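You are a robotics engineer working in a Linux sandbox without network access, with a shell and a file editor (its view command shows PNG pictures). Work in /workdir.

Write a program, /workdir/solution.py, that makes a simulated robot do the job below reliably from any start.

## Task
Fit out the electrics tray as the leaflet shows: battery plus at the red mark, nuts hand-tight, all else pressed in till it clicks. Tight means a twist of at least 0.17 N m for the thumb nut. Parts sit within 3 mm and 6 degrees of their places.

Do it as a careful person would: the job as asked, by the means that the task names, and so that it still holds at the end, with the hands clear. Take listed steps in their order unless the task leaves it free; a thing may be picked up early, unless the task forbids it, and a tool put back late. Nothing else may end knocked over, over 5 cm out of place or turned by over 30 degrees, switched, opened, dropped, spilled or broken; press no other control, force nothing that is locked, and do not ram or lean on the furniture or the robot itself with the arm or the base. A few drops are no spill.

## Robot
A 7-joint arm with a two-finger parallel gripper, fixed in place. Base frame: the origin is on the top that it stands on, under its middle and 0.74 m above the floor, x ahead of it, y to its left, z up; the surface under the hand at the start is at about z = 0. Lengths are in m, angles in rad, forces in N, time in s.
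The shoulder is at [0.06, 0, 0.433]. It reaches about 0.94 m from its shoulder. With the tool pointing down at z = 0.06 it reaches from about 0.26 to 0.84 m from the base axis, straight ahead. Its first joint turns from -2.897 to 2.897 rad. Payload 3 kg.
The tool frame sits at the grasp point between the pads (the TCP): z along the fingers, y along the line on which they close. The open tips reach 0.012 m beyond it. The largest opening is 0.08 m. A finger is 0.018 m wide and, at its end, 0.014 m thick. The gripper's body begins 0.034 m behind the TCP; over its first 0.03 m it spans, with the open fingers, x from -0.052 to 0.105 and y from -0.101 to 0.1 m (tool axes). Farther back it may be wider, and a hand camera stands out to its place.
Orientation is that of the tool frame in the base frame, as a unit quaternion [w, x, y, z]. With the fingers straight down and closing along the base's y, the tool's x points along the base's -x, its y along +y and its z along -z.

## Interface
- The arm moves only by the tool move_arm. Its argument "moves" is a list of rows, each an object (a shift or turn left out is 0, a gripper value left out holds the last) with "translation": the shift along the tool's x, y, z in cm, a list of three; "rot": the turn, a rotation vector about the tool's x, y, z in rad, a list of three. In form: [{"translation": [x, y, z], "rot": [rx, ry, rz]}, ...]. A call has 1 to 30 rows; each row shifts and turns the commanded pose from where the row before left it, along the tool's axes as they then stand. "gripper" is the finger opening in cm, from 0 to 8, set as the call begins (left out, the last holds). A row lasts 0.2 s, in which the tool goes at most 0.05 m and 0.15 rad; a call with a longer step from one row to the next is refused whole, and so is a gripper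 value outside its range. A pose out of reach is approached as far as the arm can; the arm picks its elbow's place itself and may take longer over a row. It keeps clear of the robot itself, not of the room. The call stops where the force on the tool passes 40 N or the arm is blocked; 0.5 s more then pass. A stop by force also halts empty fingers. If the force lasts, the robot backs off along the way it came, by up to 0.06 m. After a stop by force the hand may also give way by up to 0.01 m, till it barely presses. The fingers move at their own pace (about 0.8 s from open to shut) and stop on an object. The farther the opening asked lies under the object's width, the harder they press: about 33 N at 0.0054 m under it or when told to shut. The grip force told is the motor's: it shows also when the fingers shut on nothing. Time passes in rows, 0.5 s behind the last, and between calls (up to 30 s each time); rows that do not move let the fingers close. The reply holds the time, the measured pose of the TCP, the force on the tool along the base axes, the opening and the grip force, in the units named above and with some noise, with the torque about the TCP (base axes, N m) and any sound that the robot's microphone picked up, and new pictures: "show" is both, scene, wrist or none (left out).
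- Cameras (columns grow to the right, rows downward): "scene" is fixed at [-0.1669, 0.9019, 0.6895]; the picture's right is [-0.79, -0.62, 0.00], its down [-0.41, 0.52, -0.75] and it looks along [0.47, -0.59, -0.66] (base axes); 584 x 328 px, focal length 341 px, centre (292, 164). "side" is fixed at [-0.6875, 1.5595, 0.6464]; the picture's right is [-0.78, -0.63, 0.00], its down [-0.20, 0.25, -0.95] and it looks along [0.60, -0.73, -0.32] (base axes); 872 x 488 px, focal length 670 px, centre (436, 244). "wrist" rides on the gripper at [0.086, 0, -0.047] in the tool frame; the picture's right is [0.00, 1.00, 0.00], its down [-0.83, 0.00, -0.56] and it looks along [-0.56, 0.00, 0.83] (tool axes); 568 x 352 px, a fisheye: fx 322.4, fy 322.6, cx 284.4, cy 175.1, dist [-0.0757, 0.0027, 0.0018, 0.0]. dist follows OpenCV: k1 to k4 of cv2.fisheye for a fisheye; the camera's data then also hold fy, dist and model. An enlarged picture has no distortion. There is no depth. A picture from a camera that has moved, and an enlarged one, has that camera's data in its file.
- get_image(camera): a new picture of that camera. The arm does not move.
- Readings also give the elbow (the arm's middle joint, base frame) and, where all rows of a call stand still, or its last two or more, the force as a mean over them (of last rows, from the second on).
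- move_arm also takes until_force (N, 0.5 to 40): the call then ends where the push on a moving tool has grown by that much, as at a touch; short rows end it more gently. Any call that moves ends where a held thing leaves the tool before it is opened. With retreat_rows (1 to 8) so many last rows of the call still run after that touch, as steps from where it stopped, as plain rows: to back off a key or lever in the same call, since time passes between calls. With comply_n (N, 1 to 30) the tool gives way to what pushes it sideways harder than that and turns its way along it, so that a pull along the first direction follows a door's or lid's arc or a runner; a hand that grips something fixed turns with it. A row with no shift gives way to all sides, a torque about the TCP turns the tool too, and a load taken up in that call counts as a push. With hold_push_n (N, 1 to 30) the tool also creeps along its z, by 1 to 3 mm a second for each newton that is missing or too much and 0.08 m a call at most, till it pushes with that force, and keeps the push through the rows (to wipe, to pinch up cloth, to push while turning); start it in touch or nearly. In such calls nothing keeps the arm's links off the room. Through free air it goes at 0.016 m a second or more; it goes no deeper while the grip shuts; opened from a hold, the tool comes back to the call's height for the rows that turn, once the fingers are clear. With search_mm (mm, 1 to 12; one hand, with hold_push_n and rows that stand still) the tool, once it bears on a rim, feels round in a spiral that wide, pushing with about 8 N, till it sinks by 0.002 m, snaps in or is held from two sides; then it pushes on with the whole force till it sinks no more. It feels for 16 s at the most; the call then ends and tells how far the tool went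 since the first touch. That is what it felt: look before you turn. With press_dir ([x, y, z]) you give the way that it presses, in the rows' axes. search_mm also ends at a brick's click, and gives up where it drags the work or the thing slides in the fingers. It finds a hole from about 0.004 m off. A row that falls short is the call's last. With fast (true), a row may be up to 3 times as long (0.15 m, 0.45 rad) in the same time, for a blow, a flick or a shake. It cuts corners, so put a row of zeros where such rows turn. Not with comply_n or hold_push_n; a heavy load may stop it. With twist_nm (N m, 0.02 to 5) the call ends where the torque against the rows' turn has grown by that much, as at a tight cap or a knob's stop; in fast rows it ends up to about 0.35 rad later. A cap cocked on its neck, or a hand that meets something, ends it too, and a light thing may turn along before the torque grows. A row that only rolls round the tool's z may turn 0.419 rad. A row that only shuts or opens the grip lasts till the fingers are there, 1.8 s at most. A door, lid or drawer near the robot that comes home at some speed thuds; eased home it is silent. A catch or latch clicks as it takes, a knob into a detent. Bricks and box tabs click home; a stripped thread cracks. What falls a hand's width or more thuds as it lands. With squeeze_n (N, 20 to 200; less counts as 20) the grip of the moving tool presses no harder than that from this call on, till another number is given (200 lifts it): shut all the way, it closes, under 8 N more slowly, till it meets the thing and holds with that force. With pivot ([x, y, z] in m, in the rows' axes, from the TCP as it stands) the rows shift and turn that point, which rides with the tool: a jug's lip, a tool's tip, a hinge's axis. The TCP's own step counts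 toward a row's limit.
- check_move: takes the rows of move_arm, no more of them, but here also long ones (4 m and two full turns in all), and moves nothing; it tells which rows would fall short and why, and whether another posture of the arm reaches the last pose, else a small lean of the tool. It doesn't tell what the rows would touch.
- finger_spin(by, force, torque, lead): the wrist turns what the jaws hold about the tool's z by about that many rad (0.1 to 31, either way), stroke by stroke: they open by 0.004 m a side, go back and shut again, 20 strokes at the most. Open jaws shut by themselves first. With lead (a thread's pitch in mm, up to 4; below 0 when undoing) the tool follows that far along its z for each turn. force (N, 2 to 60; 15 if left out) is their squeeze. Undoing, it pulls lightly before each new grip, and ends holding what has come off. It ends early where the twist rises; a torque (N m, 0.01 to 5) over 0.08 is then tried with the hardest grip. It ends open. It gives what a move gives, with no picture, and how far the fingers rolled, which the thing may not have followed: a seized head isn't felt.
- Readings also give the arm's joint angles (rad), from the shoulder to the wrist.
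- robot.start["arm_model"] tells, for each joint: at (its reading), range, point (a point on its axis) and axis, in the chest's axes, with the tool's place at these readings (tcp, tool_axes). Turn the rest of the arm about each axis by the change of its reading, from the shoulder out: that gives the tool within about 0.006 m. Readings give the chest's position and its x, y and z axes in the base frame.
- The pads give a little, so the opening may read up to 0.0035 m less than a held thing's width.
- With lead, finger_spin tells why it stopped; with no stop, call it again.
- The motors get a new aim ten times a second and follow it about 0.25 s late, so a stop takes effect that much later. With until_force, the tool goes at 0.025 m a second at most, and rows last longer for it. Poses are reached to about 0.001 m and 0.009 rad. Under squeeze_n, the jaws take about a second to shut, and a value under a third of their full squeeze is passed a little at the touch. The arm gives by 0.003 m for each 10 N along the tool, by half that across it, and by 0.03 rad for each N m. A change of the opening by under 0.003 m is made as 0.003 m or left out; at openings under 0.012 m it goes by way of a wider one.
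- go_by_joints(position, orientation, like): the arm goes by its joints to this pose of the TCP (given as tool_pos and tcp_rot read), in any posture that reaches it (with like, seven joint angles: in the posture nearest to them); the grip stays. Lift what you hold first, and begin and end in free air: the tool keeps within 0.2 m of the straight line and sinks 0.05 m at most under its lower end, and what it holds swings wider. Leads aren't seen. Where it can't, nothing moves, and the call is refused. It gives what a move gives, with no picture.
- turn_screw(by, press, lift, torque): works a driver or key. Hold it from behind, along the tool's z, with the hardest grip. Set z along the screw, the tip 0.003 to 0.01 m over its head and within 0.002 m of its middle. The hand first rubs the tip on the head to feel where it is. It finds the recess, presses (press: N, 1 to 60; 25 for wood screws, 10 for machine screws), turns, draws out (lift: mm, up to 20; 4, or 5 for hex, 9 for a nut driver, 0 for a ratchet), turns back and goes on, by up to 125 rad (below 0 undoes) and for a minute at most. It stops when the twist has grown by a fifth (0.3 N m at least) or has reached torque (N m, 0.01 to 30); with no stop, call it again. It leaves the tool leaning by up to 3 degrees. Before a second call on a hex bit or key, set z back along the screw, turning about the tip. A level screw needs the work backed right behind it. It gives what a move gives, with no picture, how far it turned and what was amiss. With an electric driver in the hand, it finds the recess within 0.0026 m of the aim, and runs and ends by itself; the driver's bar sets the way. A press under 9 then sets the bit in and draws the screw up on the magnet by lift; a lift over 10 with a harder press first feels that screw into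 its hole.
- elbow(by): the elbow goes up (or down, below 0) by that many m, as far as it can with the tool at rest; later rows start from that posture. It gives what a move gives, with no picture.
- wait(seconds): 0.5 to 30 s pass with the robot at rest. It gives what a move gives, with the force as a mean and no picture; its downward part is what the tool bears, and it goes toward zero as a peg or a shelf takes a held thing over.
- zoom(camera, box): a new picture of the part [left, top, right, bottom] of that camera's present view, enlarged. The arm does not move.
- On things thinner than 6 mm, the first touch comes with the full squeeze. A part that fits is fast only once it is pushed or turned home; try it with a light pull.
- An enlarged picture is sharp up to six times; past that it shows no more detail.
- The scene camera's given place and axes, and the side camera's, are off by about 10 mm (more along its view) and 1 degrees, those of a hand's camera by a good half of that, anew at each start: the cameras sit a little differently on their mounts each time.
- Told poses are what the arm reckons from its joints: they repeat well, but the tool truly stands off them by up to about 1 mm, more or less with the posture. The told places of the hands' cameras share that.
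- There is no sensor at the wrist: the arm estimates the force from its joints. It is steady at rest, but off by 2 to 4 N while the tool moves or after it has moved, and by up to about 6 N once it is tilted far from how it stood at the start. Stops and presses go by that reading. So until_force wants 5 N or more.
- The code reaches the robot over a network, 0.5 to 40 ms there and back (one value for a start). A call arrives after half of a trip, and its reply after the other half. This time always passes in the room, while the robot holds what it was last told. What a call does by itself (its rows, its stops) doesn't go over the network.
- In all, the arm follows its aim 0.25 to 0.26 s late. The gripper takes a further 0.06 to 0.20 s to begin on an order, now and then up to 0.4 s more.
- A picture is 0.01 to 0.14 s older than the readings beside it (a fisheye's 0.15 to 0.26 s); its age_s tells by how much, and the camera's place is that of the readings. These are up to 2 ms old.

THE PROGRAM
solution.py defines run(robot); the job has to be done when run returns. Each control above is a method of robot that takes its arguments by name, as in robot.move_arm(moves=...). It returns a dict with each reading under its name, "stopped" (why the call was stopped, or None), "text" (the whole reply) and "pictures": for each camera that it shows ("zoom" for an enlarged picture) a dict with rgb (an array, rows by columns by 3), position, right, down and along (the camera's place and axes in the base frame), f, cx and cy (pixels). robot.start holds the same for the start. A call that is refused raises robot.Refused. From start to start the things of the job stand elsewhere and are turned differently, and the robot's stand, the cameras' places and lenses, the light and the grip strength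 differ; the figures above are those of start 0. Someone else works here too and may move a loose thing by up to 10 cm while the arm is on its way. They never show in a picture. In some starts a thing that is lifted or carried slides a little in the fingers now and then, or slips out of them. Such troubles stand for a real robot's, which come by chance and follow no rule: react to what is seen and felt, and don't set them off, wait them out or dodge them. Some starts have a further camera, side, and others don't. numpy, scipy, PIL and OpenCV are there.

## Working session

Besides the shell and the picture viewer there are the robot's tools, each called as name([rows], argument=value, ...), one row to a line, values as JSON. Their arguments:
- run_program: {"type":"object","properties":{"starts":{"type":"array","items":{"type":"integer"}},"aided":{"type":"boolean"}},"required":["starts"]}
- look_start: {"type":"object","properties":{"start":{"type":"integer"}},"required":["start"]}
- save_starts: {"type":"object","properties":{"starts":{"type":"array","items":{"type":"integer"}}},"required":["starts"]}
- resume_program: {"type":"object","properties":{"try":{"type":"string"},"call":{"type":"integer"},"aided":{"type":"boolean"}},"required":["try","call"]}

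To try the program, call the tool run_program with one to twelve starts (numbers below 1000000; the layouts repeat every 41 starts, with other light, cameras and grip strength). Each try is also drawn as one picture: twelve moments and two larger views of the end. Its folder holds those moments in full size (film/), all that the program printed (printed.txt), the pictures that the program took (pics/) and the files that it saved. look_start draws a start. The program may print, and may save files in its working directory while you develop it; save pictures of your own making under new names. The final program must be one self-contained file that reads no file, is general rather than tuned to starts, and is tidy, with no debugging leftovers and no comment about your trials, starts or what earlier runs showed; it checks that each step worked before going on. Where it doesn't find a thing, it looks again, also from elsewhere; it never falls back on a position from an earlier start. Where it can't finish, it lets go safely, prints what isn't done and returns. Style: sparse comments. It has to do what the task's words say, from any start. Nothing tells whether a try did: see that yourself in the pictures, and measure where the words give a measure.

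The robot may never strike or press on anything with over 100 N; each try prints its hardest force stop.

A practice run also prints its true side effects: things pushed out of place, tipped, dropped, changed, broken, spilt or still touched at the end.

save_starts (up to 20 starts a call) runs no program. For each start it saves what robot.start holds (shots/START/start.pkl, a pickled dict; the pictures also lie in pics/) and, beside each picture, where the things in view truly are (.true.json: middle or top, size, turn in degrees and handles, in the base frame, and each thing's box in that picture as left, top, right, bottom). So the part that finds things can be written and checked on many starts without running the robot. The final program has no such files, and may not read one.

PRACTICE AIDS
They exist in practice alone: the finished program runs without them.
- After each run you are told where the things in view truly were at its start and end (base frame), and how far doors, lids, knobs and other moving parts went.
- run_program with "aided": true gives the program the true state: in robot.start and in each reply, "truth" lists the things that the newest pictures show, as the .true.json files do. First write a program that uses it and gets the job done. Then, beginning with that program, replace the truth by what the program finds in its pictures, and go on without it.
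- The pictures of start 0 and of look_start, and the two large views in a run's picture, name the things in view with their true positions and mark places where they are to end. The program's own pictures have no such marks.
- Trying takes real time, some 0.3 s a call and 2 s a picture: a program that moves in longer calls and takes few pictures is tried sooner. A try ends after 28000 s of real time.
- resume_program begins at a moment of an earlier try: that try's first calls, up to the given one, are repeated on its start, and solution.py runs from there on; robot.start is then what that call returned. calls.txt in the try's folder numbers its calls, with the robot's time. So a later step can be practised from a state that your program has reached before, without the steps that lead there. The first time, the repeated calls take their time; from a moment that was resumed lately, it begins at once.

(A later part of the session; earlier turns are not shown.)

```bash
cd /workdir; wc -l src/*; ls dev runs | head -120; cat runs/059_start243/printed.txt | tail -60
```

```text
   178 src/10_geometry.py
   243 src/20_arm.py
   399 src/30_seeing.py
   154 src/40_bench.py
   135 src/45_parts.py
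   185 src/47_search.py
   302 src/50_station.py
   145 src/60_planning.py
   520 src/62_planner.py
   263 src/70_lookout.py
   626 src/80_fitter.py
    12 src/90_run.py
  3162 total
dev:
BP.pkl
_all.py
ba.py
ba3.pkl
big.py
build.sh
cal_0.pkl
cal_1.pkl
cal_10.pkl
cal_11.pkl
cal_12.pkl
cal_13.pkl
cal_14.pkl
cal_15.pkl
cal_16.pkl
cal_17.pkl
cal_18.pkl
cal_19.pkl
cal_2.pkl
cal_20.pkl
cal_21.pkl
cal_22.pkl
cal_23.pkl
cal_24.pkl
cal_25.pkl
cal_26.pkl
cal_27.pkl
cal_28.pkl
cal_29.pkl
cal_3.pkl
cal_30.pkl
cal_31.pkl
cal_32.pkl
cal_33.pkl
cal_34.pkl
cal_35.pkl
cal_36.pkl
cal_37.pkl
cal_38.pkl
cal_39.pkl
cal_4.pkl
cal_40.pkl
cal_5.pkl
cal_6.pkl
cal_7.pkl
cal_8.pkl
cal_9.pkl
clicks.py
col.pkl
collect.py
d1.txt
d2.txt
det.py
det_0.pkl
det_1.pkl
det_10.pkl
det_11.pkl
det_12.pkl
det_13.pkl
det_14.pkl
det_15.pkl
det_16.pkl
det_17.pkl
det_18.pkl
det_19.pkl
det_2.pkl
det_20.pkl
det_21.pkl
det_22.pkl
det_23.pkl
det_24.pkl
det_25.pkl
det_26.pkl
det_27.pkl
det_28.pkl
det_29.pkl
det_3.pkl
det_30.pkl
det_31.pkl
det_32.pkl
det_33.pkl
det_34.pkl
det_35.pkl
det_36.pkl
det_37.pkl
det_38.pkl
det_39.pkl
det_4.pkl
det_40.pkl
det_5.pkl
det_6.pkl
det_7.pkl
det_8.pkl
det_9.pkl
dims.py
drifts.py
drives.py
drops.py
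e.py
ed.py
exp0.py
exp_body.py
exp_jobs.py
f.sh
g.sh
handgrid.py
hands.py
hues.py
ihc.py
ihf.py
ihs.py
iht.py
kin0.py
leaf.pkl
lg.sh
lib0.py
meas.py
mk.sh
mkhand.py
 line [ 1.9 -1.4  0. ] [-0. -0.  0.] F [ 0.8 -1.6  0.7] tq 0.03 w40.5 False
 line [ 1.7 -1.8  0.4] [-0. -0.  0.] F [ 3.5 -1.6 -5.1] tq -0.20 w27.2 False
 line [ 1.6 -1.6  1.9] [-0. -0. 16.] F [-5.  -1.5  1. ] tq -0.26 w27.0 False
 line [ 1.7 -1.2  4. ] [  0.  -0. -17.] F [ 7.4 -0.7 -8.2] tq 0.54 w27.0 False
 line [ 1.8 -1.8  4.9] [ 0. -0. 16.] F [ 0.3 -0.1  0. ] tq -0.60 w26.6 False
 line [ 1.9 -1.5  5.3] [ 0. -0.  1.] F [-1.3 -0.7 -0.2] tq 0.58 w26.8 False
 line [ 1.9 -1.5  6. ] [-0.  0.  0.] F [ 0.7 -0.6 -1. ] tq 0.25 w26.8 True
 line [ 1.7 -0.8 -0.8] [ 0.  0. -1.] F [ 1.5 -1.   0.5] tq 0.10 w39.8 False
 line [ 1.5 -1.7 -0.3] [ 0.  0. -0.] F [ -1.4   0.2 -12.9] tq 0.25 w27.4 False
 line [ 1.9 -2.2  1.5] [-0.  0. 16.] F [-5.9 -2.4  0. ] tq -0.07 w27.0 True
 line [ 1.3 -1.1  3.4] [ -0.  -0. -16.] F [-4.8  1.2  6.9] tq 0.38 w26.8 False
 line [ 1.6 -1.8  7.2] [-1.  0. 16.] F [  1.6   2.7 -12.5] tq -0.21 w26.8 False
 line [ 2.5 -2.3  7.1] [-0.  0.  9.] F [-7.5  0.   5.3] tq -0.19 w26.8 True
 line [ 2.4 -2.2  7.5] [-0.  0.  9.] F [-4.8 -0.7  0.9] tq 0.15 w26.6 True
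 line [ 1.4 -0.1 -0.1] [ 0. -0. -1.] F [-0.2 -0.3  1.1] tq 0.16 w39.8 False
 line [ 1.  -1.3  0.3] [ 0.  0. -0.] F [-11.1  -0.2  16.7] tq -0.02 w27.4 False
 line [ 0.7 -1.7  3.6] [-0.  0. 12.] F [-5.2 -1.1  3.7] tq 0.39 w26.6 True
 line [ 1.6 -0.9  3.9] [  0.  -0. -17.] F [-6.8  1.2  2.4] tq 0.62 w26.8 False
 line [ 0.3 -1.6  5.1] [ 0. -0. 16.] F [-7.8  2.3 -0.7] tq -0.44 w26.8 False
 line [ 0.8 -1.8  5.6] [ 0. -0. 15.] F [-1.6 -0.4  0.8] tq -0.18 w26.6 True
 line [ 0.8 -1.6  6.3] [ 0. -0. 16.] F [-0.4  0.1 -0.3] tq -0.06 w26.6 True
 line [ 0.9 -0.7 -0.3] [0. 0. 0.] F [-0.9 -1.4  0.7] tq 0.11 w39.8 False
 line [ 1.3 -2.   0. ] [-0.  0.  1.] F [  4.6   1.  -12.6] tq 0.23 w27.4 False
 line [ 1.2 -2.6  1.5] [-0.  0. 17.] F [-4.3 -1.   3.6] tq -0.37 w27.0 False
 line [ 1.3 -0.9  3.3] [ -0.  -0. -16.] F [-0.9  0.6  0.6] tq 0.22 w26.8 False
 line [ 0.7 -2.4  4.8] [-0. -0. 17.] F [-1.2  3.  -7.1] tq -0.17 w26.6 False
 line [ 1.1 -1.5  5.6] [0. 0. 1.] F [-2.6  0.7  4.1] tq 0.56 w26.8 False
 line [ 1.1 -1.4  6.5] [-0.  0.  1.] F [-1.8  0.  -1.5] tq 0.11 w26.8 True
 line [ 1.9 -0.2 -1. ] [ 0.  0. -0.] F [-0.6 -0.8  0.6] tq 0.18 w39.8 False
 line [ 1.6 -1.9 -0.5] [0. 0. 0.] F [-4.  -0.1  3.9] tq 0.28 w27.2 True
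 line [ 1.5 -2.3  1.1] [-0. -0. 16.] F [-10.2   0.9  -0.2] tq -0.41 w27.2 False
 line [ 1.5 -0.8  3. ] [  0.  -0. -17.] F [ 1.7  0.3 -7.9] tq 0.62 w26.8 False
 line [ 1.1 -2.1  5.5] [ 0.  0. 16.] F [-3.5  6.7 -6.4] tq -0.28 w26.8 False
 line [ 2.1 -1.5  6.1] [-0.  0.  0.] F [-13.1   0.2   4. ] tq 0.13 w26.8 False
 line [ 2.  -1.5  6.2] [-0. -0. -0.] F [-3.   1.3 -4.3] tq 0.07 w26.8 True
 line [ 1.6  1.2 -0.1] [ 0.  0. -1.] F [-0.6 -0.8  1. ] tq 0.08 w40.0 False
 line [ 0.6 -0.8 -0.6] [ 0.  0. -0.] F [-7.5 -1.6  5.5] tq 0.18 w27.2 True
 line [ 0.4 -0.7 -0.4] [-0. -0.  1.] F [-4.8 -1.6  3.2] tq 0.29 w27.2 True
 line [ 1.9 -0.6  0.7] [ -0.   0. -17.] F [ 6.2 -2.8 -6.2] tq 0.72 w27.2 False
 line [ 2.  -1.   1.2] [  0.   0. -16.] F [ 0.  -2.5  2.5] tq 0.76 w27.0 True
 line [ 2.4 -2.1  2.5] [-0. -0. -1.] F [-1.7 -1.3 -3.8] tq 0.07 w27.2 False
 line [ 2.3 -2.   2.8] [-0.  0. -1.] F [-0.6 -0.3  0.4] tq 0.15 w26.8 True
 line [ 1.3 -0.   0.2] [-0.  0. -0.] F [-0.3 -1.7  0.4] tq 0.18 w40.0 False
 line [ 0.8 -1.6  0.6] [-0.  0.  0.] F [-5.4 -0.7  0.4] tq 0.48 w27.4 False
 line [ 1.3 -2.4  2.9] [-1.  0. 16.] F [-1.   0.1 -5.7] tq 0.04 w26.6 True
 line [ 1.5 -0.5  4. ] [  0.  -0. -16.] F [ 2.6 -1.7 -3.9] tq 0.38 w26.8 False
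 line [ 0.9 -2.4  5. ] [ 0. -0. 16.] F [-1.3  2.8  0. ] tq -0.57 w26.6 False
 line [ 2.  -1.7  5.5] [-0. -0.  1.] F [-5.5 -1.   5.5] tq 0.47 w26.6 False
 line [ 1.7 -1.8  6.6] [ 0. -0.  1.] F [-4.6 -1.   3. ] tq 0.24 w26.8 True
 line [ 2.1  0.3 -0.3] [-0.  0. -1.] F [-0.6  0.2  0.4] tq 0.04 w39.8 False
 line [ 1.4 -1.5  0. ] [-0.  0. -0.] F [-5.6 -1.7 -2.7] tq 0.12 w27.2 False
 line [ 1.3 -2.   1.2] [-1.  0. 15.] F [-12.6  -3.4   8.1] tq -0.44 w27.0 False
 line [ 2.4 -1.   5.4] [  0.   0. -16.] F [ 1.9 -1.3 -8.8] tq 0.39 w27.2 False
 line [ 1.3 -2.   6.6] [ 0.  0. 16.] F [-11.1   1.7   6.5] tq -0.54 w26.8 False
 line [ 2.9 -2.   6.6] [-0. -0.  0.] F [-9.  -0.4  7. ] tq 0.48 w26.8 False
 line [ 2.7 -2.1  6.9] [ 0. -0.  0.] F [-5.6 -1.2  0. ] tq 0.27 w26.8 True
 line [ 2.6 -0.7 36.5] [ 0. -0. -0.] F [ 0.4 -0.8  0.3] tq -0.03 w40.0 False
Stopped: the flasher is stuck
Not done: 30 A fuse, 20 A fuse, 10 A fuse, 15 A fuse, 10 A fuse, 5 A fuse, fuse cover, relay, relay, flasher, regulator, ignition unit, battery, bar, thumb nut, thumb nut, red cap, black cap, the nuts are not tight
robot 340 s, real 162 s, cpu 2 s, calls 272, rss 228
```

```bash
cd /workdir; cat src/80_fitter.py
```

```text
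# ---------------------------------------------------------------- handling the parts

TIGHT = 0.17
NUT_HOME = 114.0
DITHER = [(0, 0), (0, 0), (1.3, 0), (-1.3, 0), (0, 1.2), (0, -1.2), (2.4, 0), (-2.4, 0)]


def flush(kind, G, width):
    """The grip once the closing fingers have turned the part onto a pair of faces about this far apart."""
    held = inv(G)
    R = held[:3, :3]
    faces = np.r_[R.T, -R.T]
    if kind.round:
        faces = np.array([R[:, 2], -R[:, 2], unit(EYE[1] - R[:, 2] * R[1, 2])])
    face = min(faces, key=lambda n: angle_between(n, EYE[1]) + min(abs(np.ptp(kind.span(n @ R)) - width - 1.3) / 12, 0.5))
    held = moved(held, np.r_[0, 0, 0, unit(np.cross(face, EYE[1])) * angle_between(face, EYE[1])], kind.centre)
    reach = carry(held, kind.corners)[:, 1]
    return inv(shifted(held, -EYE[1] * (reach.max() + reach.min()) / 2))


def breadth(part):
    by_blades = part.kind in FUSES.values() and carry(inv(part.G), part.kind.corners[:8])[:, 2].min() > TIP - 1.2
    return np.ptp((BLADES if by_blades and abs(part.G[1, 1]) > 0.9 else part.kind).span(part.G[:3, 1]))


def upright(T, foot):
    return pose(foot, rot(2, np.arctan2(T[1, 0], T[0, 0])))


class Handler(Lookout):
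    """Picks parts up, sets them down and pushes them."""

    def __init__(self, robot):
        super().__init__(robot)
        self.held = None

    def opening(self, P, width, way, obstacles):
        """How far to open the fingers round a part: as wide as the room beside it bears."""
        least = passage(P[None], width, way, obstacles)[0]
        for spare in (6, 4.5, 3.2, 2.2, 1.5):
            if passage(P[None], width, way, obstacles, spare=spare)[0] <= max(least + 0.1, tightness(spare)):
                break
        return min(width + 2 * spare, 80)

    def hover(self, P, way=UP, height=HOVER, extra=0.0):
        """Goes to where the tool can come straight down on P from, or up to extra higher."""
        self.shun(P)
        A = shifted(P, way * height)
        for more in (extra, extra / 2, 0) if extra else [0]:
            L = shifted(A, UP * more)
            q = self.posture(P, [A, L], self.fixed)[0]
            if q is not None and (not more or min(self.gaps(q[None])) > 6):
                break
        else:
            raise Trouble('a place is out of reach')
        if norm(L[:3, 3] - self.arm.T[:3, 3]) > 25 or abs(q - self.arm.q).max() > 0.3:
            self.travel(L, q)
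        elif not self.arm.line(L, 10):
            raise Trouble('the arm was stopped on its way')
        self.failed = self.failed[:-1]

    def descend(self, P, way=UP, gap=4.0, past=0.0):
        """Comes down on P, the last part slowly; returns how far it is left short."""
        self.inspected = None
        aim = self.arm.approach(P, way, gap)
        if aim is not None:
            self.arm.feel(shifted(aim, -way * past), 5.5, 1.3)
        return (self.arm.T[:3, 3] - P[:3, 3]) @ way

    def withdraw(self, way=UP, far=HOVER):
        """Backs off in a straight line, short of the robot's stand and the leaflet."""
        T = shifted(self.arm.T, np.outer(np.linspace(0, far, 12), way))
        room = clearance(fingers(0, self.arm.width) + HAND + self.load, T, self.scenery).min(1)
        self.arm.line(T[np.cumprod(room > min(room[0], 4) - 1).sum() - 1], 8)

    def balk(self, plan, far):
        self.withdraw(plan.way, far)
        self.recheck(plan.part)
        raise Trouble('the fingers met something beside the ' + plan.part.kind.name)

    def retarget(self, plan):
        """The pinch on the part as it is seen from over it, or None if it has to be planned anew."""
        part, kind = plan.part, plan.part.kind
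        before, tight = part.T, self.arm.width - plan.width < 8
        view = self.glance(part, carry(self.arm.T, 1.15 * self.seams().p) if tight else ())
        if not self.sighted(part, [view]):
            return None
        if kind.round:
            turn = spin(np.cross(before[:3, 2], part.T[:3, 2]))
            part.T = kind.placed(turn @ before[:3, :3], kind.middle(part.T))
        P = part.T @ plan.G
        planned, now = passage(np.array([plan.P, P]), plan.width, plan.way, self.around(part))
        if now > planned + 2.5:
            if difference(kind, part.T, before) < 0.5:
                self.shun(plan.P)
            return None
        return shifted(P, -P[:3, 1] * self.play(view)) if tight else P

    def pick(self, plan):
        part, kind, arm = plan.part, plan.part.kind, self.arm
        arm.grip(self.opening(plan.P, plan.width, plan.way, self.around(part)))
        self.hover(plan.P, plan.way, extra=0.7 * kind.radius)
        P = self.retarget(plan)
        if P is None:
            return False
        self.shun(P)
        part.sure = False
        arm.line(shifted(P, plan.way * HOVER), 10)
        depth = carry(part.T, kind.corners)[:, 2].max() - fingers(arm.width, arm.width).at(P).corners()[:, 2].min()
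        short = self.descend(P, plan.way, np.clip(depth + 1, 4, 14))
        if short > 2.5:
            self.balk(plan, HOVER - min(short, 20))
        if arm.stopped:
            arm.nudge(UP * 0.4)
        opening, before = arm.width, part.T
        self.clasp(plan, opening)
        plugged = any(seat.takes(part.T) for seats in self.steps for seat in seats)
        if not (self.tug(plan, 9 + 5 * (kind is BATTERY)) or plugged or kind.radius > 20 or self.tug(plan, 12)):
            self.loosen(plan, P, opening)
        if part.seat:
            part.seat.part, part.seat.clicked, part.seat = None, False, None
        self.held, self.load = part, kind.boxes.at(inv(part.G))
        part.T, part.mirages, part.misses = None, Boxes(), 0
        self.withdraw(plan.way, HOVER - 8)
        try:
            self.check_hold()
        except Trouble:
            part.T = before
            self.inspect(part)
            raise
        if arm.stopped and arm.T[2, 3] < P[2, 3] + 10:
            self.release(arm.T @ inv(part.G), False)
            raise Trouble('the %s is stuck' % kind.name)
        self.failed = self.failed[:-1]
        return True

    def clasp(self, plan, opening):
        part, arm, G = plan.part, self.arm, inv(plan.part.T) @ self.arm.T
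        arm.grip(0)
        if arm.stopped:
            arm.nudge(UP * 0.8)
            arm.grip(0)
        part.G = flush(part.kind, G, arm.width)
        if not -4.2 < arm.width - breadth(part) < 2 + 4 * (not plan.flush) or arm.width < 0.9:
            part.misses = min(part.misses + (arm.width < 0.9), 2)
            arm.grip(opening)
            self.withdraw(plan.way)
            raise Trouble('the fingers missed the ' + part.kind.name)

    def tug(self, plan, force):
        """Lifts a little, with a light pull; tells whether the hand came up at all."""
        return self.arm.feel(shifted(self.arm.goal, plan.way * 12), force, 2.5) < 10

    def loosen(self, plan, P, opening):
        """Wiggles a wedged part under a light pull, with a new grip each time, till it comes up."""
        part, arm = plan.part, self.arm
        middle = part.kind.middle(part.T)
        centred = shifted(P, (middle - P[:3, 3]) * (1, 1, 0))
        if passage(centred[None], plan.width, UP, self.around(part))[0] < 6:
            P = centred
        plan.flush, self.shaken = False, True
        for _ in range(8):
            arm.grip(opening)
            arm.feel(P, 7, 3)
            self.clasp(plan, opening)
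            for turn in (0, 0.3, -0.3, 0.3, 0):
                pull = 3 + np.clip(arm.T[2, 3] - P[2, 3], 0, 2.5)
                arm.line(moved(P, np.r_[pull * plan.way, turn * UP], carry(inv(P), [middle])[0]), until_force=18)
            if arm.width > breadth(part) - 6 and self.tug(plan, 9) and not arm.stopped:
                return
        arm.grip(opening)
        self.withdraw(plan.way)
        raise Trouble('the %s is stuck' % part.kind.name)

    def check_hold(self):
        part = self.held
        if self.arm.lost:
            self.arm.grip(0)
        if self.arm.width < 0.9:
            part.last = part.kind.middle(self.arm.T @ inv(part.G))
            self.held, self.load, part.moves, part.parks = None, Boxes(), 0, 0
            raise Trouble('the %s slipped from the fingers' % part.kind.name)
        if self.arm.width < breadth(part) - 6:
            part.G = flush(part.kind, part.G, self.arm.width)

    def look_at_load(self, points=(), loose=False):
        """Finds the grip on the held part; if it shows badly, also from higher up, before another background."""
        part, kind, grips = self.held, self.held.kind, []
        for attempt in range(2):
            if attempt:
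                self.withdraw(far=20)
            self.check_hold()
            corners = carry(self.arm.T @ inv(part.G), kind.centre + (kind.corners - kind.centre) * 1.3)
            view = self.look(np.r_[corners, np.reshape(points, (-1, 3))], 0.28 + kind.radius / 600)
            grips.append(self.in_hand(view, part, loose))
            if grips[0][1] > (1.12 if kind in FUSES.values() else 0.9):
                break
        part.G = max(grips, key=lambda grip: grip[1])[0]
        self.load = kind.boxes.at(inv(part.G))
        return view

    def release(self, T, sure=True):
        part, arm = self.held, self.arm
        arm.grip(self.opening(arm.T, breadth(part), UP, self.around(part)))
        self.held, self.load, part.T = None, Boxes(), T
        self.note(part, T, sure)
        self.withdraw(far=HOVER + 0.5 * part.kind.radius)

    def set_down(self, end, seat):
        part, arm = self.held, self.arm
        T = self.free_spot(part, end, breadth(part), arm.T[:3, 3], seat)
        self.hover(T @ part.G, height=20)
        self.look_at_load(T[:3, 3] + CORNERS * (20, 20, 0))
        P = T @ part.G
        level = clearance(fingers(arm.width, arm.width + 12) + HAND, P, GROUND).min() > -0.8
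        if not level:
            P = pose(P[:3, 3], arm.T[:3, :3])
            P = shifted(P, UP * (part.kind.lowest(T) - part.kind.lowest(P @ inv(part.G))))
        arm.line(shifted(P, UP * 20), 10)
        for height, force, step in ((4, 7, 4), (-2.5, 5.5, 1.3)):
            self.check_hold()
            arm.feel(shifted(P, UP * height), force, step)
        self.check_hold()
        short = arm.T[2, 3] - P[2, 3]
        arm.line(shifted(arm.T, UP * 0.3))
        part.moves += 1
        self.release(pose((arm.T @ inv(part.G))[:3, 3] * (1, 1, 0) + UP * T[2, 3], T[:3, :3]),
                     level and short < 2.5 and level_with(part.kind, T)[1] < 0.05)

    def push(self, plan):
        part, arm = plan.part, self.arm
        arm.grip(0)
        self.hover(plan.P, plan.way)
        self.shun(plan.P)
        part.sure = False
        if self.descend(plan.P, plan.way, 10) > 2.5:
            self.balk(plan, 20)
        if arm.stopped:
            arm.nudge(UP * 0.6)
        start, along = arm.T[:3, 3], unit(plan.push)
        arm.feel(shifted(arm.goal, plan.push), 10, 3)
        self.note(part, shifted(part.T, along * max(norm(arm.T[:3, 3] - start) - 2.5, 0)), False)
        arm.nudge(-along * 3)
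        self.withdraw(plan.way if passage(arm.T[None], 0, UP, self.around(part), spare=0)[0] > 3 else UP)

    def slide(self, plan):
        part, arm = plan.part, self.arm
        arm.grip(plan.width)
        self.hover(plan.P, plan.way)
        self.look(part.kind.middle(part.T) + CORNERS * (30, 30, 10))
        self.shun(plan.P)
        part.sure = False
        if self.descend(plan.P, plan.way, 4, 3) > 2.5:
            self.balk(plan, 20)
        start = arm.T
        arm.rub(plan.path)
        self.shaken |= arm.stopped
        self.note(part, shifted(arm.T @ inv(start) @ part.T, UP * (start[2, 3] - arm.T[2, 3])), False)
        self.withdraw(plan.way if passage(arm.T[None], plan.width, UP, self.around(part), spare=0)[0] > 3 else UP)


class Fitter(Handler):
    """Fills the seats."""

    def __init__(self, robot):
        super().__init__(robot)
        self.wanted, self.tight = self.parts[0], False

    def align_seat(self, seat, view):
        """A cap's seat goes with the battery."""
        battery = self.parts[0]
        patch = Patch(view, seat.T[:3, 3], 90, 'grey', 0.3, self.boxes(battery) + self.load.at(self.arm.T), 'red')
        T = fit(BATTERY.shape, [patch], battery.T, [0.8, 0.8, 0.3, 1e-5, 1e-5, 0.01], (2, 1.5, 1, 0.7))
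        seat.T[:2, 3] = carry(T, [(-40 if seat.kind is RED_CAP else 40, -9, 0)])[0, :2]

    def line_up(self, end, goal, loose=False):
        """Looks at the held part over its goal; returns the tool's end pose, or None if the grip does not allow it."""
        part = self.held
        room, height = self.goal_costs(part, goal, part.G[None])[2], goal.entry + 12 - end[2, 3]
        planned = room((end @ part.centred)[None], breadth(part))[0]
        self.hover(end @ part.G, height=height)
        mouth = goal.T[:3, 3] * (1, 1, 0) + UP * goal.entry
        view = self.look_at_load(mouth + CORNERS * (part.kind.radius + 20) * (1, 1, 0), loose)
        if part.kind in (RED_CAP, BLACK_CAP):
            self.align_seat(goal, view)
            end[:2, 3] = goal.T[:2, 3]
        for lift in (0, 0.7, 1.4) if isinstance(goal, Slot) else [0]:
            if room(shifted(end @ part.centred, UP * lift)[None], breadth(part))[0] < min(planned + 2.5, 16):
                P = shifted(end @ part.G, UP * lift)
                self.arm.line(shifted(P, UP * (height - lift)), 10)
                return P
        return None

    def park(self, end, slot):
        """Stands the held fuse in a slot; tells whether that worked."""
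        part, planned, P = self.held, end @ self.held.G, self.line_up(end, slot)
        if P is None:
            self.shun(planned)
            return False
        self.descend(P, gap=max(slot.entry + 0.5 - end[2, 3], 1))
        self.check_hold()
        if (self.arm.T @ inv(part.G))[2, 3] > slot.entry - 1.5:
            self.withdraw(far=10)
            self.shun(P)
            return False
        part.moves, part.parks = part.moves + 1, part.parks + 1
        self.release(upright(end, slot.T[:3, 3]), False)
        return True

    def drive(self, P, seat):
        """Pushes the held part into its seat; returns how far it is left short."""
        arm, depth = self.arm, seat.entry - seat.T[2, 3]
        aim = arm.approach(P, UP, depth + 1)
        self.check_hold()
        if aim is not None and not seat.clicks:
            arm.feel(shifted(aim, -UP * 3), 7 + 4 * (seat.kind is BATTERY), 2)
        elif aim is not None and arm.feel(shifted(aim, UP * min(6, depth)), 9, 2) < 3:
            self.check_hold()
            arm.line(shifted(aim, -UP * 8), 1.2, until_force=16)
            if arm.clicked and arm.T[2, 3] > P[2, 3]:
                arm.line(shifted(aim, -UP * 8), 1.2, until_force=11)
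            elif not arm.clicked and arm.T[2, 3] < P[2, 3] + 6 and seat.kind not in FUSES.values():
                arm.line(shifted(aim, -UP * 12), 1.2, until_force=31)
        return arm.T[2, 3] - P[2, 3]

    def grope(self, P, seat):
        """Feels round for the seat with the held part; returns how far it is left short."""
        arm, level = self.arm, self.arm.T[2, 3]
        arm.line(arm.T, hold_push_n=10, search_mm=3, press_dir=(-arm.T[2, :3]).tolist())
        if seat.clicks and not arm.clicked and arm.T[2, 3] < level - 2:
            arm.line(shifted(arm.T, UP * (P[2, 3] - 8 - arm.T[2, 3])), 1.2, until_force=16)
        return arm.T[2, 3] - P[2, 3]

    def insert(self, end, seat):
        """Puts the held part into its seat; tells whether that worked."""
        part, kind, arm = self.held, self.held.kind, self.arm
        fuse, depth, bottomed = kind in FUSES.values(), seat.entry - seat.T[2, 3], 0
        arm.sounds.clear()
        for attempt, offset in enumerate(DITHER[:8 if fuse else 4]):
            self.shaken |= attempt > 1
            P = self.line_up(end, seat, attempt > 0)
            if P is None:
                return False
            short = self.drive(shifted(P, unit(P[:3, :2].T * (1, 1, 0)).T @ offset), seat)
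            if short > 2 and not arm.clicked and attempt % 2 and not fuse:
                short = self.grope(P, seat)
            self.check_hold()
            bottomed += abs(short) < 1.2
            upended = (kind is NUT and short < -2.2) or (kind is COVER and short > 15 and attempt > 2)
            slid = seat.clicks and kind is not COVER and short < -3
            if arm.clicked or bottomed > 2 or (short < 2 and not (fuse or upended or slid)):
                arm.line(shifted(arm.T, UP * 0.3))
                seat.clicked, seat.tries = arm.clicked, 0
                self.release(upright(end, (arm.T @ inv(part.G))[:3, 3] * (1, 1, 0) + UP * seat.T[2, 3]))
                self.sighted(part)
                return True
            self.withdraw(far=max(depth + 12 - short, 8))
            if upended:
                part.G = kind.flip @ part.G
                return False
            if short < -2.5:
                part.G = shifted(part.G, UP * short)
            elif short > depth + 2.5 and attempt == 1 and not fuse and kind is not COVER:
                part.G = shifted(part.G, UP * (short - depth))
        self.shun(P)
        return False

    def pry(self, trapped):
        """Stands a fuse up in its pocket with the blades of the one that is held."""
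        arm, part = self.arm, self.held
        for attempt in range(4):
            self.inspect(trapped)
            if not trapped.trapped or (attempt and self.make_way(trapped)):
                return
            lever = Lever(part.kind, trapped)
            plan = self.ending(part, breadth(part), lever)
            P = self.line_up(plan.end.copy(), lever) if plan.goal is lever else None
            if P is None:
                return
            trapped.sure = False
            if self.descend(P, gap=5) < 1.5:
                start = arm.goal
                for offset in lever.arc():
                    arm.line(shifted(start, offset), 1.5, until_force=20)
            self.withdraw()
            self.check_hold()

    def helper_for(self, trapped):
        """The fuse that is handiest to pry with."""
        def effort(part):
            fitted = any(seat.takes(part.T) for seat in self.steps[0] if seat.kind is part.kind)
            cost = self.pinch(part, part.T, None, goals=[Lever(part.kind, trapped)]).cost
            if cost == np.inf:
                cost = 8 + min(self.pinch(part, part.T, None, skew=False).cost, 30) + 4 * (part.T[2, 2] < 0.6)
            return cost - 4 * (part.moves > 0) + 20 * fitted + 3 * part.setbacks

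        spare = [part for part in self.parts if part.kind in FUSES.values() and part.T is not None and not part.trapped]
        if not spare:
            raise Trouble('there is nothing to pry the %s up with' % trapped.kind.name)
        return min(spare, key=effort)

    def deliver(self, seat, plan=None):
        """Takes the held part towards the seat, or else sets it down."""
        part = self.held
        for goal in [seat] * (3 if part.kind in FUSES.values() else 2) + [None]:
            plan = plan or self.ending(part, breadth(part), goal)
            if plan.cost == np.inf:
                raise Trouble('there is no way to put down the ' + part.kind.name)
            if not plan.goal:
                return self.set_down(plan.end, seat)
            if isinstance(plan.goal, Lever):
                return self.pry(plan.goal.trapped)
            if (self.insert if plan.goal is seat else self.park)(plan.end.copy(), plan.goal):
                return
            plan = None

    def upright_over(self, point, width, part):
        """The easiest pose of the tool, fingers down, at a point."""
        P = pose(point, tool(around(24)))
        costs = 0.15 * norm(P[:, :3, 0] - self.arm.T[:3, 0]) + passage(P, width, UP, self.around(part), spare=0)
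        best, _ = cheapest(costs, [lambda i: self.strain(P[i])])
        if best is None:
            raise Trouble('there is no room over the ' + part.kind.name)
        return P[best]

    def press(self, part, seat):
        """Presses a part home with shut fingers; tells whether it went all the way."""
        arm, kind = self.arm, part.kind
        top = seat.T[:3, 3] + UP * (kind.top + TIP)
        raised = max(carry(part.T, kind.corners)[:, 2].max() + TIP - top[2], 0)
        P = self.upright_over(top, 0, part)
        arm.grip(0)
        self.hover(P, height=raised + 15)
        arm.sounds.clear()
        aim = arm.approach(P, UP, raised + 2)
        for force in (20, 32) if seat.clicks else [12]:
            if aim is not None and not arm.clicked:
                arm.line(shifted(aim, -UP * 13), 1.2, until_force=force)
        short = arm.T[2, 3] - top[2]
        seat.clicked |= arm.clicked
        self.shaken |= short > 1.5
        self.withdraw(far=HOVER + 0.5 * kind.radius)
        self.inspected = None
        part.T = upright(part.T, seat.T[:3, 3] + UP * short * (short > 1.5 and not arm.clicked))
        self.sighted(part)
        return abs(short) < 1.5

    def screw(self, seat):
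        """Turns a nut some way down its stud, with the fingers above the battery's posts; tells whether it is tight."""
        part, arm = seat.part, self.arm
        P = self.upright_over(seat.T[:3, 3] * (1, 1, 0) + UP * (max(part.T[2, 3] + 6.5, 124) + TIP), 33, part)
        arm.grip(34)
        self.hover(P, height=18)
        self.look(seat.T[:3, 3] + CORNERS * (45, 45, 0))
        if self.descend(P, gap=9) > 2:
            self.withdraw(far=15)
            raise Trouble('the fingers met something beside a nut')
        rolled, hard = arm.twirl(np.clip(2 * PI * (part.T[2, 3] - NUT_HOME) + 6, 6, 15))
        part.T = upright(part.T, np.r_[seat.T[:2, 3], max(part.T[2, 3] - rolled / 2 / PI, NUT_HOME)])
        tight = part.T[2, 3] < NUT_HOME + 0.5 and (arm.twist() > TIGHT or hard)
        self.withdraw()
        return tight

    def tighten(self, seats):
        """Turns the nuts by turns, so that the bar stays level, till each is tight beside the other."""
        firm = []
        for seat in seats * 10:
            try:
                if self.screw(seat):
                    firm.append(seat)
            except Trouble as trouble:
                print('Setback:', trouble)
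                self.recover()
            if len(firm) > 2 and set(firm[1:]) == set(seats):
                self.tight = True
                return
        raise Trouble('the nuts did not come tight')

    def finish(self, part, seat):
        """Sees to a part that has entered its seat. One that does not click is taken out again, twice at the most."""
        seat.tries += 1
        home = seat.has(part.T) and (seat.clicked or not seat.clicks)
        if not home and part.kind is not NUT:
            home = self.press(part, seat) or seat.clicked
        if home and seat.clicks and not seat.clicked and seat.doubts < 2:
            seat.tries, seat.doubts = 3, seat.doubts + 1
        elif home and part.sure and seat.has(part.T):
            part.seat, seat.part, self.failed = seat, part, self.failed[:0]
            self.tight &= part.kind not in (BAR, NUT)
            if part.kind in FUSES.values():
                part.T = seat.T

    def advance(self, seat):
        """Takes one step towards filling the seat."""
        self.slots = {}
        if self.held:
            return self.deliver(next((s for s in [seat] + self.steps[0] if s.kind is self.held.kind and not s.part), None))
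        for part in self.parts:
            if part.T is None and part.last is not None:
                return self.hunt(part)
        if self.shaken:
            self.follow_tray()
        part = min((p for p in self.parts if p.kind is seat.kind and not p.seat), key=lambda p: p.remoteness(seat))
        self.wanted = part
        if part.T is None:
            return self.hunt(part)
        if not part.sure:
            return self.inspect(part)
        if seat.takes(part.T) and seat.tries < 3:
            return self.finish(part, seat)
        seat.clicked = False
        undone = [s for seats in itertools.takewhile(lambda seats: seat not in seats, self.steps) for s in seats if not s.part]
        if undone and part.moves:
            return self.fill(undone[0])
        self.act(*self.plan_for(part, None if undone else seat))

    def plan_for(self, part, seat):
        """The next step for a part, and the seat that whatever is picked up in it is bound for."""
        plan = None
        if part.trapped and self.pinch(part, part.T, seat).cost > 20:
            plan = self.make_way(part)
            if not plan:
                helper = self.helper_for(part)
                part, seat = helper, Lever(helper.kind, part)
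        plan = plan or self.next_step(part, seat)
        if plan.cost == np.inf and part.setbacks > 1:
            plan = self.clearing(part)
        if plan.cost == np.inf:
            part.sure = False
            raise Trouble('there is no way to take hold of the ' + part.kind.name)
        return plan, seat if plan.part is part else None

    def act(self, plan, seat):
        if not plan.part.sure or (not hasattr(plan, 'G') and plan.part is not self.inspected):
            self.inspect(plan.part)
        elif plan.path is not None:
            self.slide(plan)
        elif plan.push is not None:
            self.push(plan)
        elif self.pick(plan):
            if not plan.flush:
                self.look_at_load(loose=True)
            self.deliver(seat, plan if plan.flush else None)

    def fill(self, seat):
        setbacks = 0
        for _ in range(30):
            if seat.part or setbacks > 5:
                break
            try:
                self.advance(seat)
            except (Trouble, self.robot.Refused) as trouble:
                print('Setback:', trouble)
                setbacks += 1
                self.wanted.setbacks += 1
                self.recover()

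    def recover(self):
        if self.held:
            try:
                self.check_hold()
            except Trouble as trouble:
                print('Setback:', trouble)
        if min(self.gaps(self.arm.q[None])) < 6:
            self.withdraw(far=20)

    def review(self, seats):
        """Looks over filled seats; one whose part is not in it counts as empty again."""
        centre, views = np.mean([seat.T[:3, 3] for seat in seats], 0), []
        corners = np.concatenate([seat.kind.boxes.at(seat.T).corners() for seat in seats])
        points = corners + 20 * np.sign(corners - centre)
        for bearing in (-PI / 2, 0, PI):
            if len(views) < 2:
                views += self.look_from(bearing, centre, 130 + np.ptp(points[:, 0]) * 0.6, points, 0.4)
        self.inspected = None
        for seat in seats:
            part, T = seat.part, seat.part.T
            if not (self.sighted(part, views, [0] if part.kind is COVER else [0, 3.2]) and seat.has(part.T)):
                self.inspect(part)
            if part.T is None or not seat.has(part.T):
                part.seat, seat.part, seat.tries = None, None, 0
            else:
                part.T = T

    def prepare(self):
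        self.find_tray()
        self.loose = ANYWHERE
        if not self.take_stock(self.calibrate(), WORKPLACE):
            self.survey_anew()
        self.loose = Boxes()

    def complete(self, seats, review):
        for attempt in range(3):
            trapped = [part.kind for part in self.parts if part.trapped]
            for seat in sorted(seats, key=lambda seat: seat.kind not in trapped):
                self.fill(seat)
            nuts = [seat for seat in seats if seat.kind is NUT and seat.part]
            if len(nuts) == 2 and not self.tight:
                self.tighten(nuts)
            if review and attempt < 2 and all(seat.part for seat in seats):
                self.review(seats)
            if all(seat.part for seat in seats):
                return
        raise Trouble('a step could not be finished')

    def retire(self):
        """Lays down what is still held and takes the hand clear."""
        for _ in range(3):
            try:
                if self.held:
                    self.deliver(None)
                self.travel(*self.viewpoint(TRAY_MIDDLE, 400, self.bearings()[0], 0.45, PI))
                return
            except (Trouble, self.robot.Refused):
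                self.recover()
        if self.held:
            self.arm.feel(shifted(self.arm.T, -UP * self.arm.T[2, 3]), 6, 3)
            self.release(self.arm.T @ inv(self.held.G), False)

    def work(self):
        self.prepare()
        for seats in self.steps:
            self.complete(seats, seats is self.steps[0])
        self.complete([seat for seats in self.steps[1:] for seat in seats if seat.clicks], True)
```

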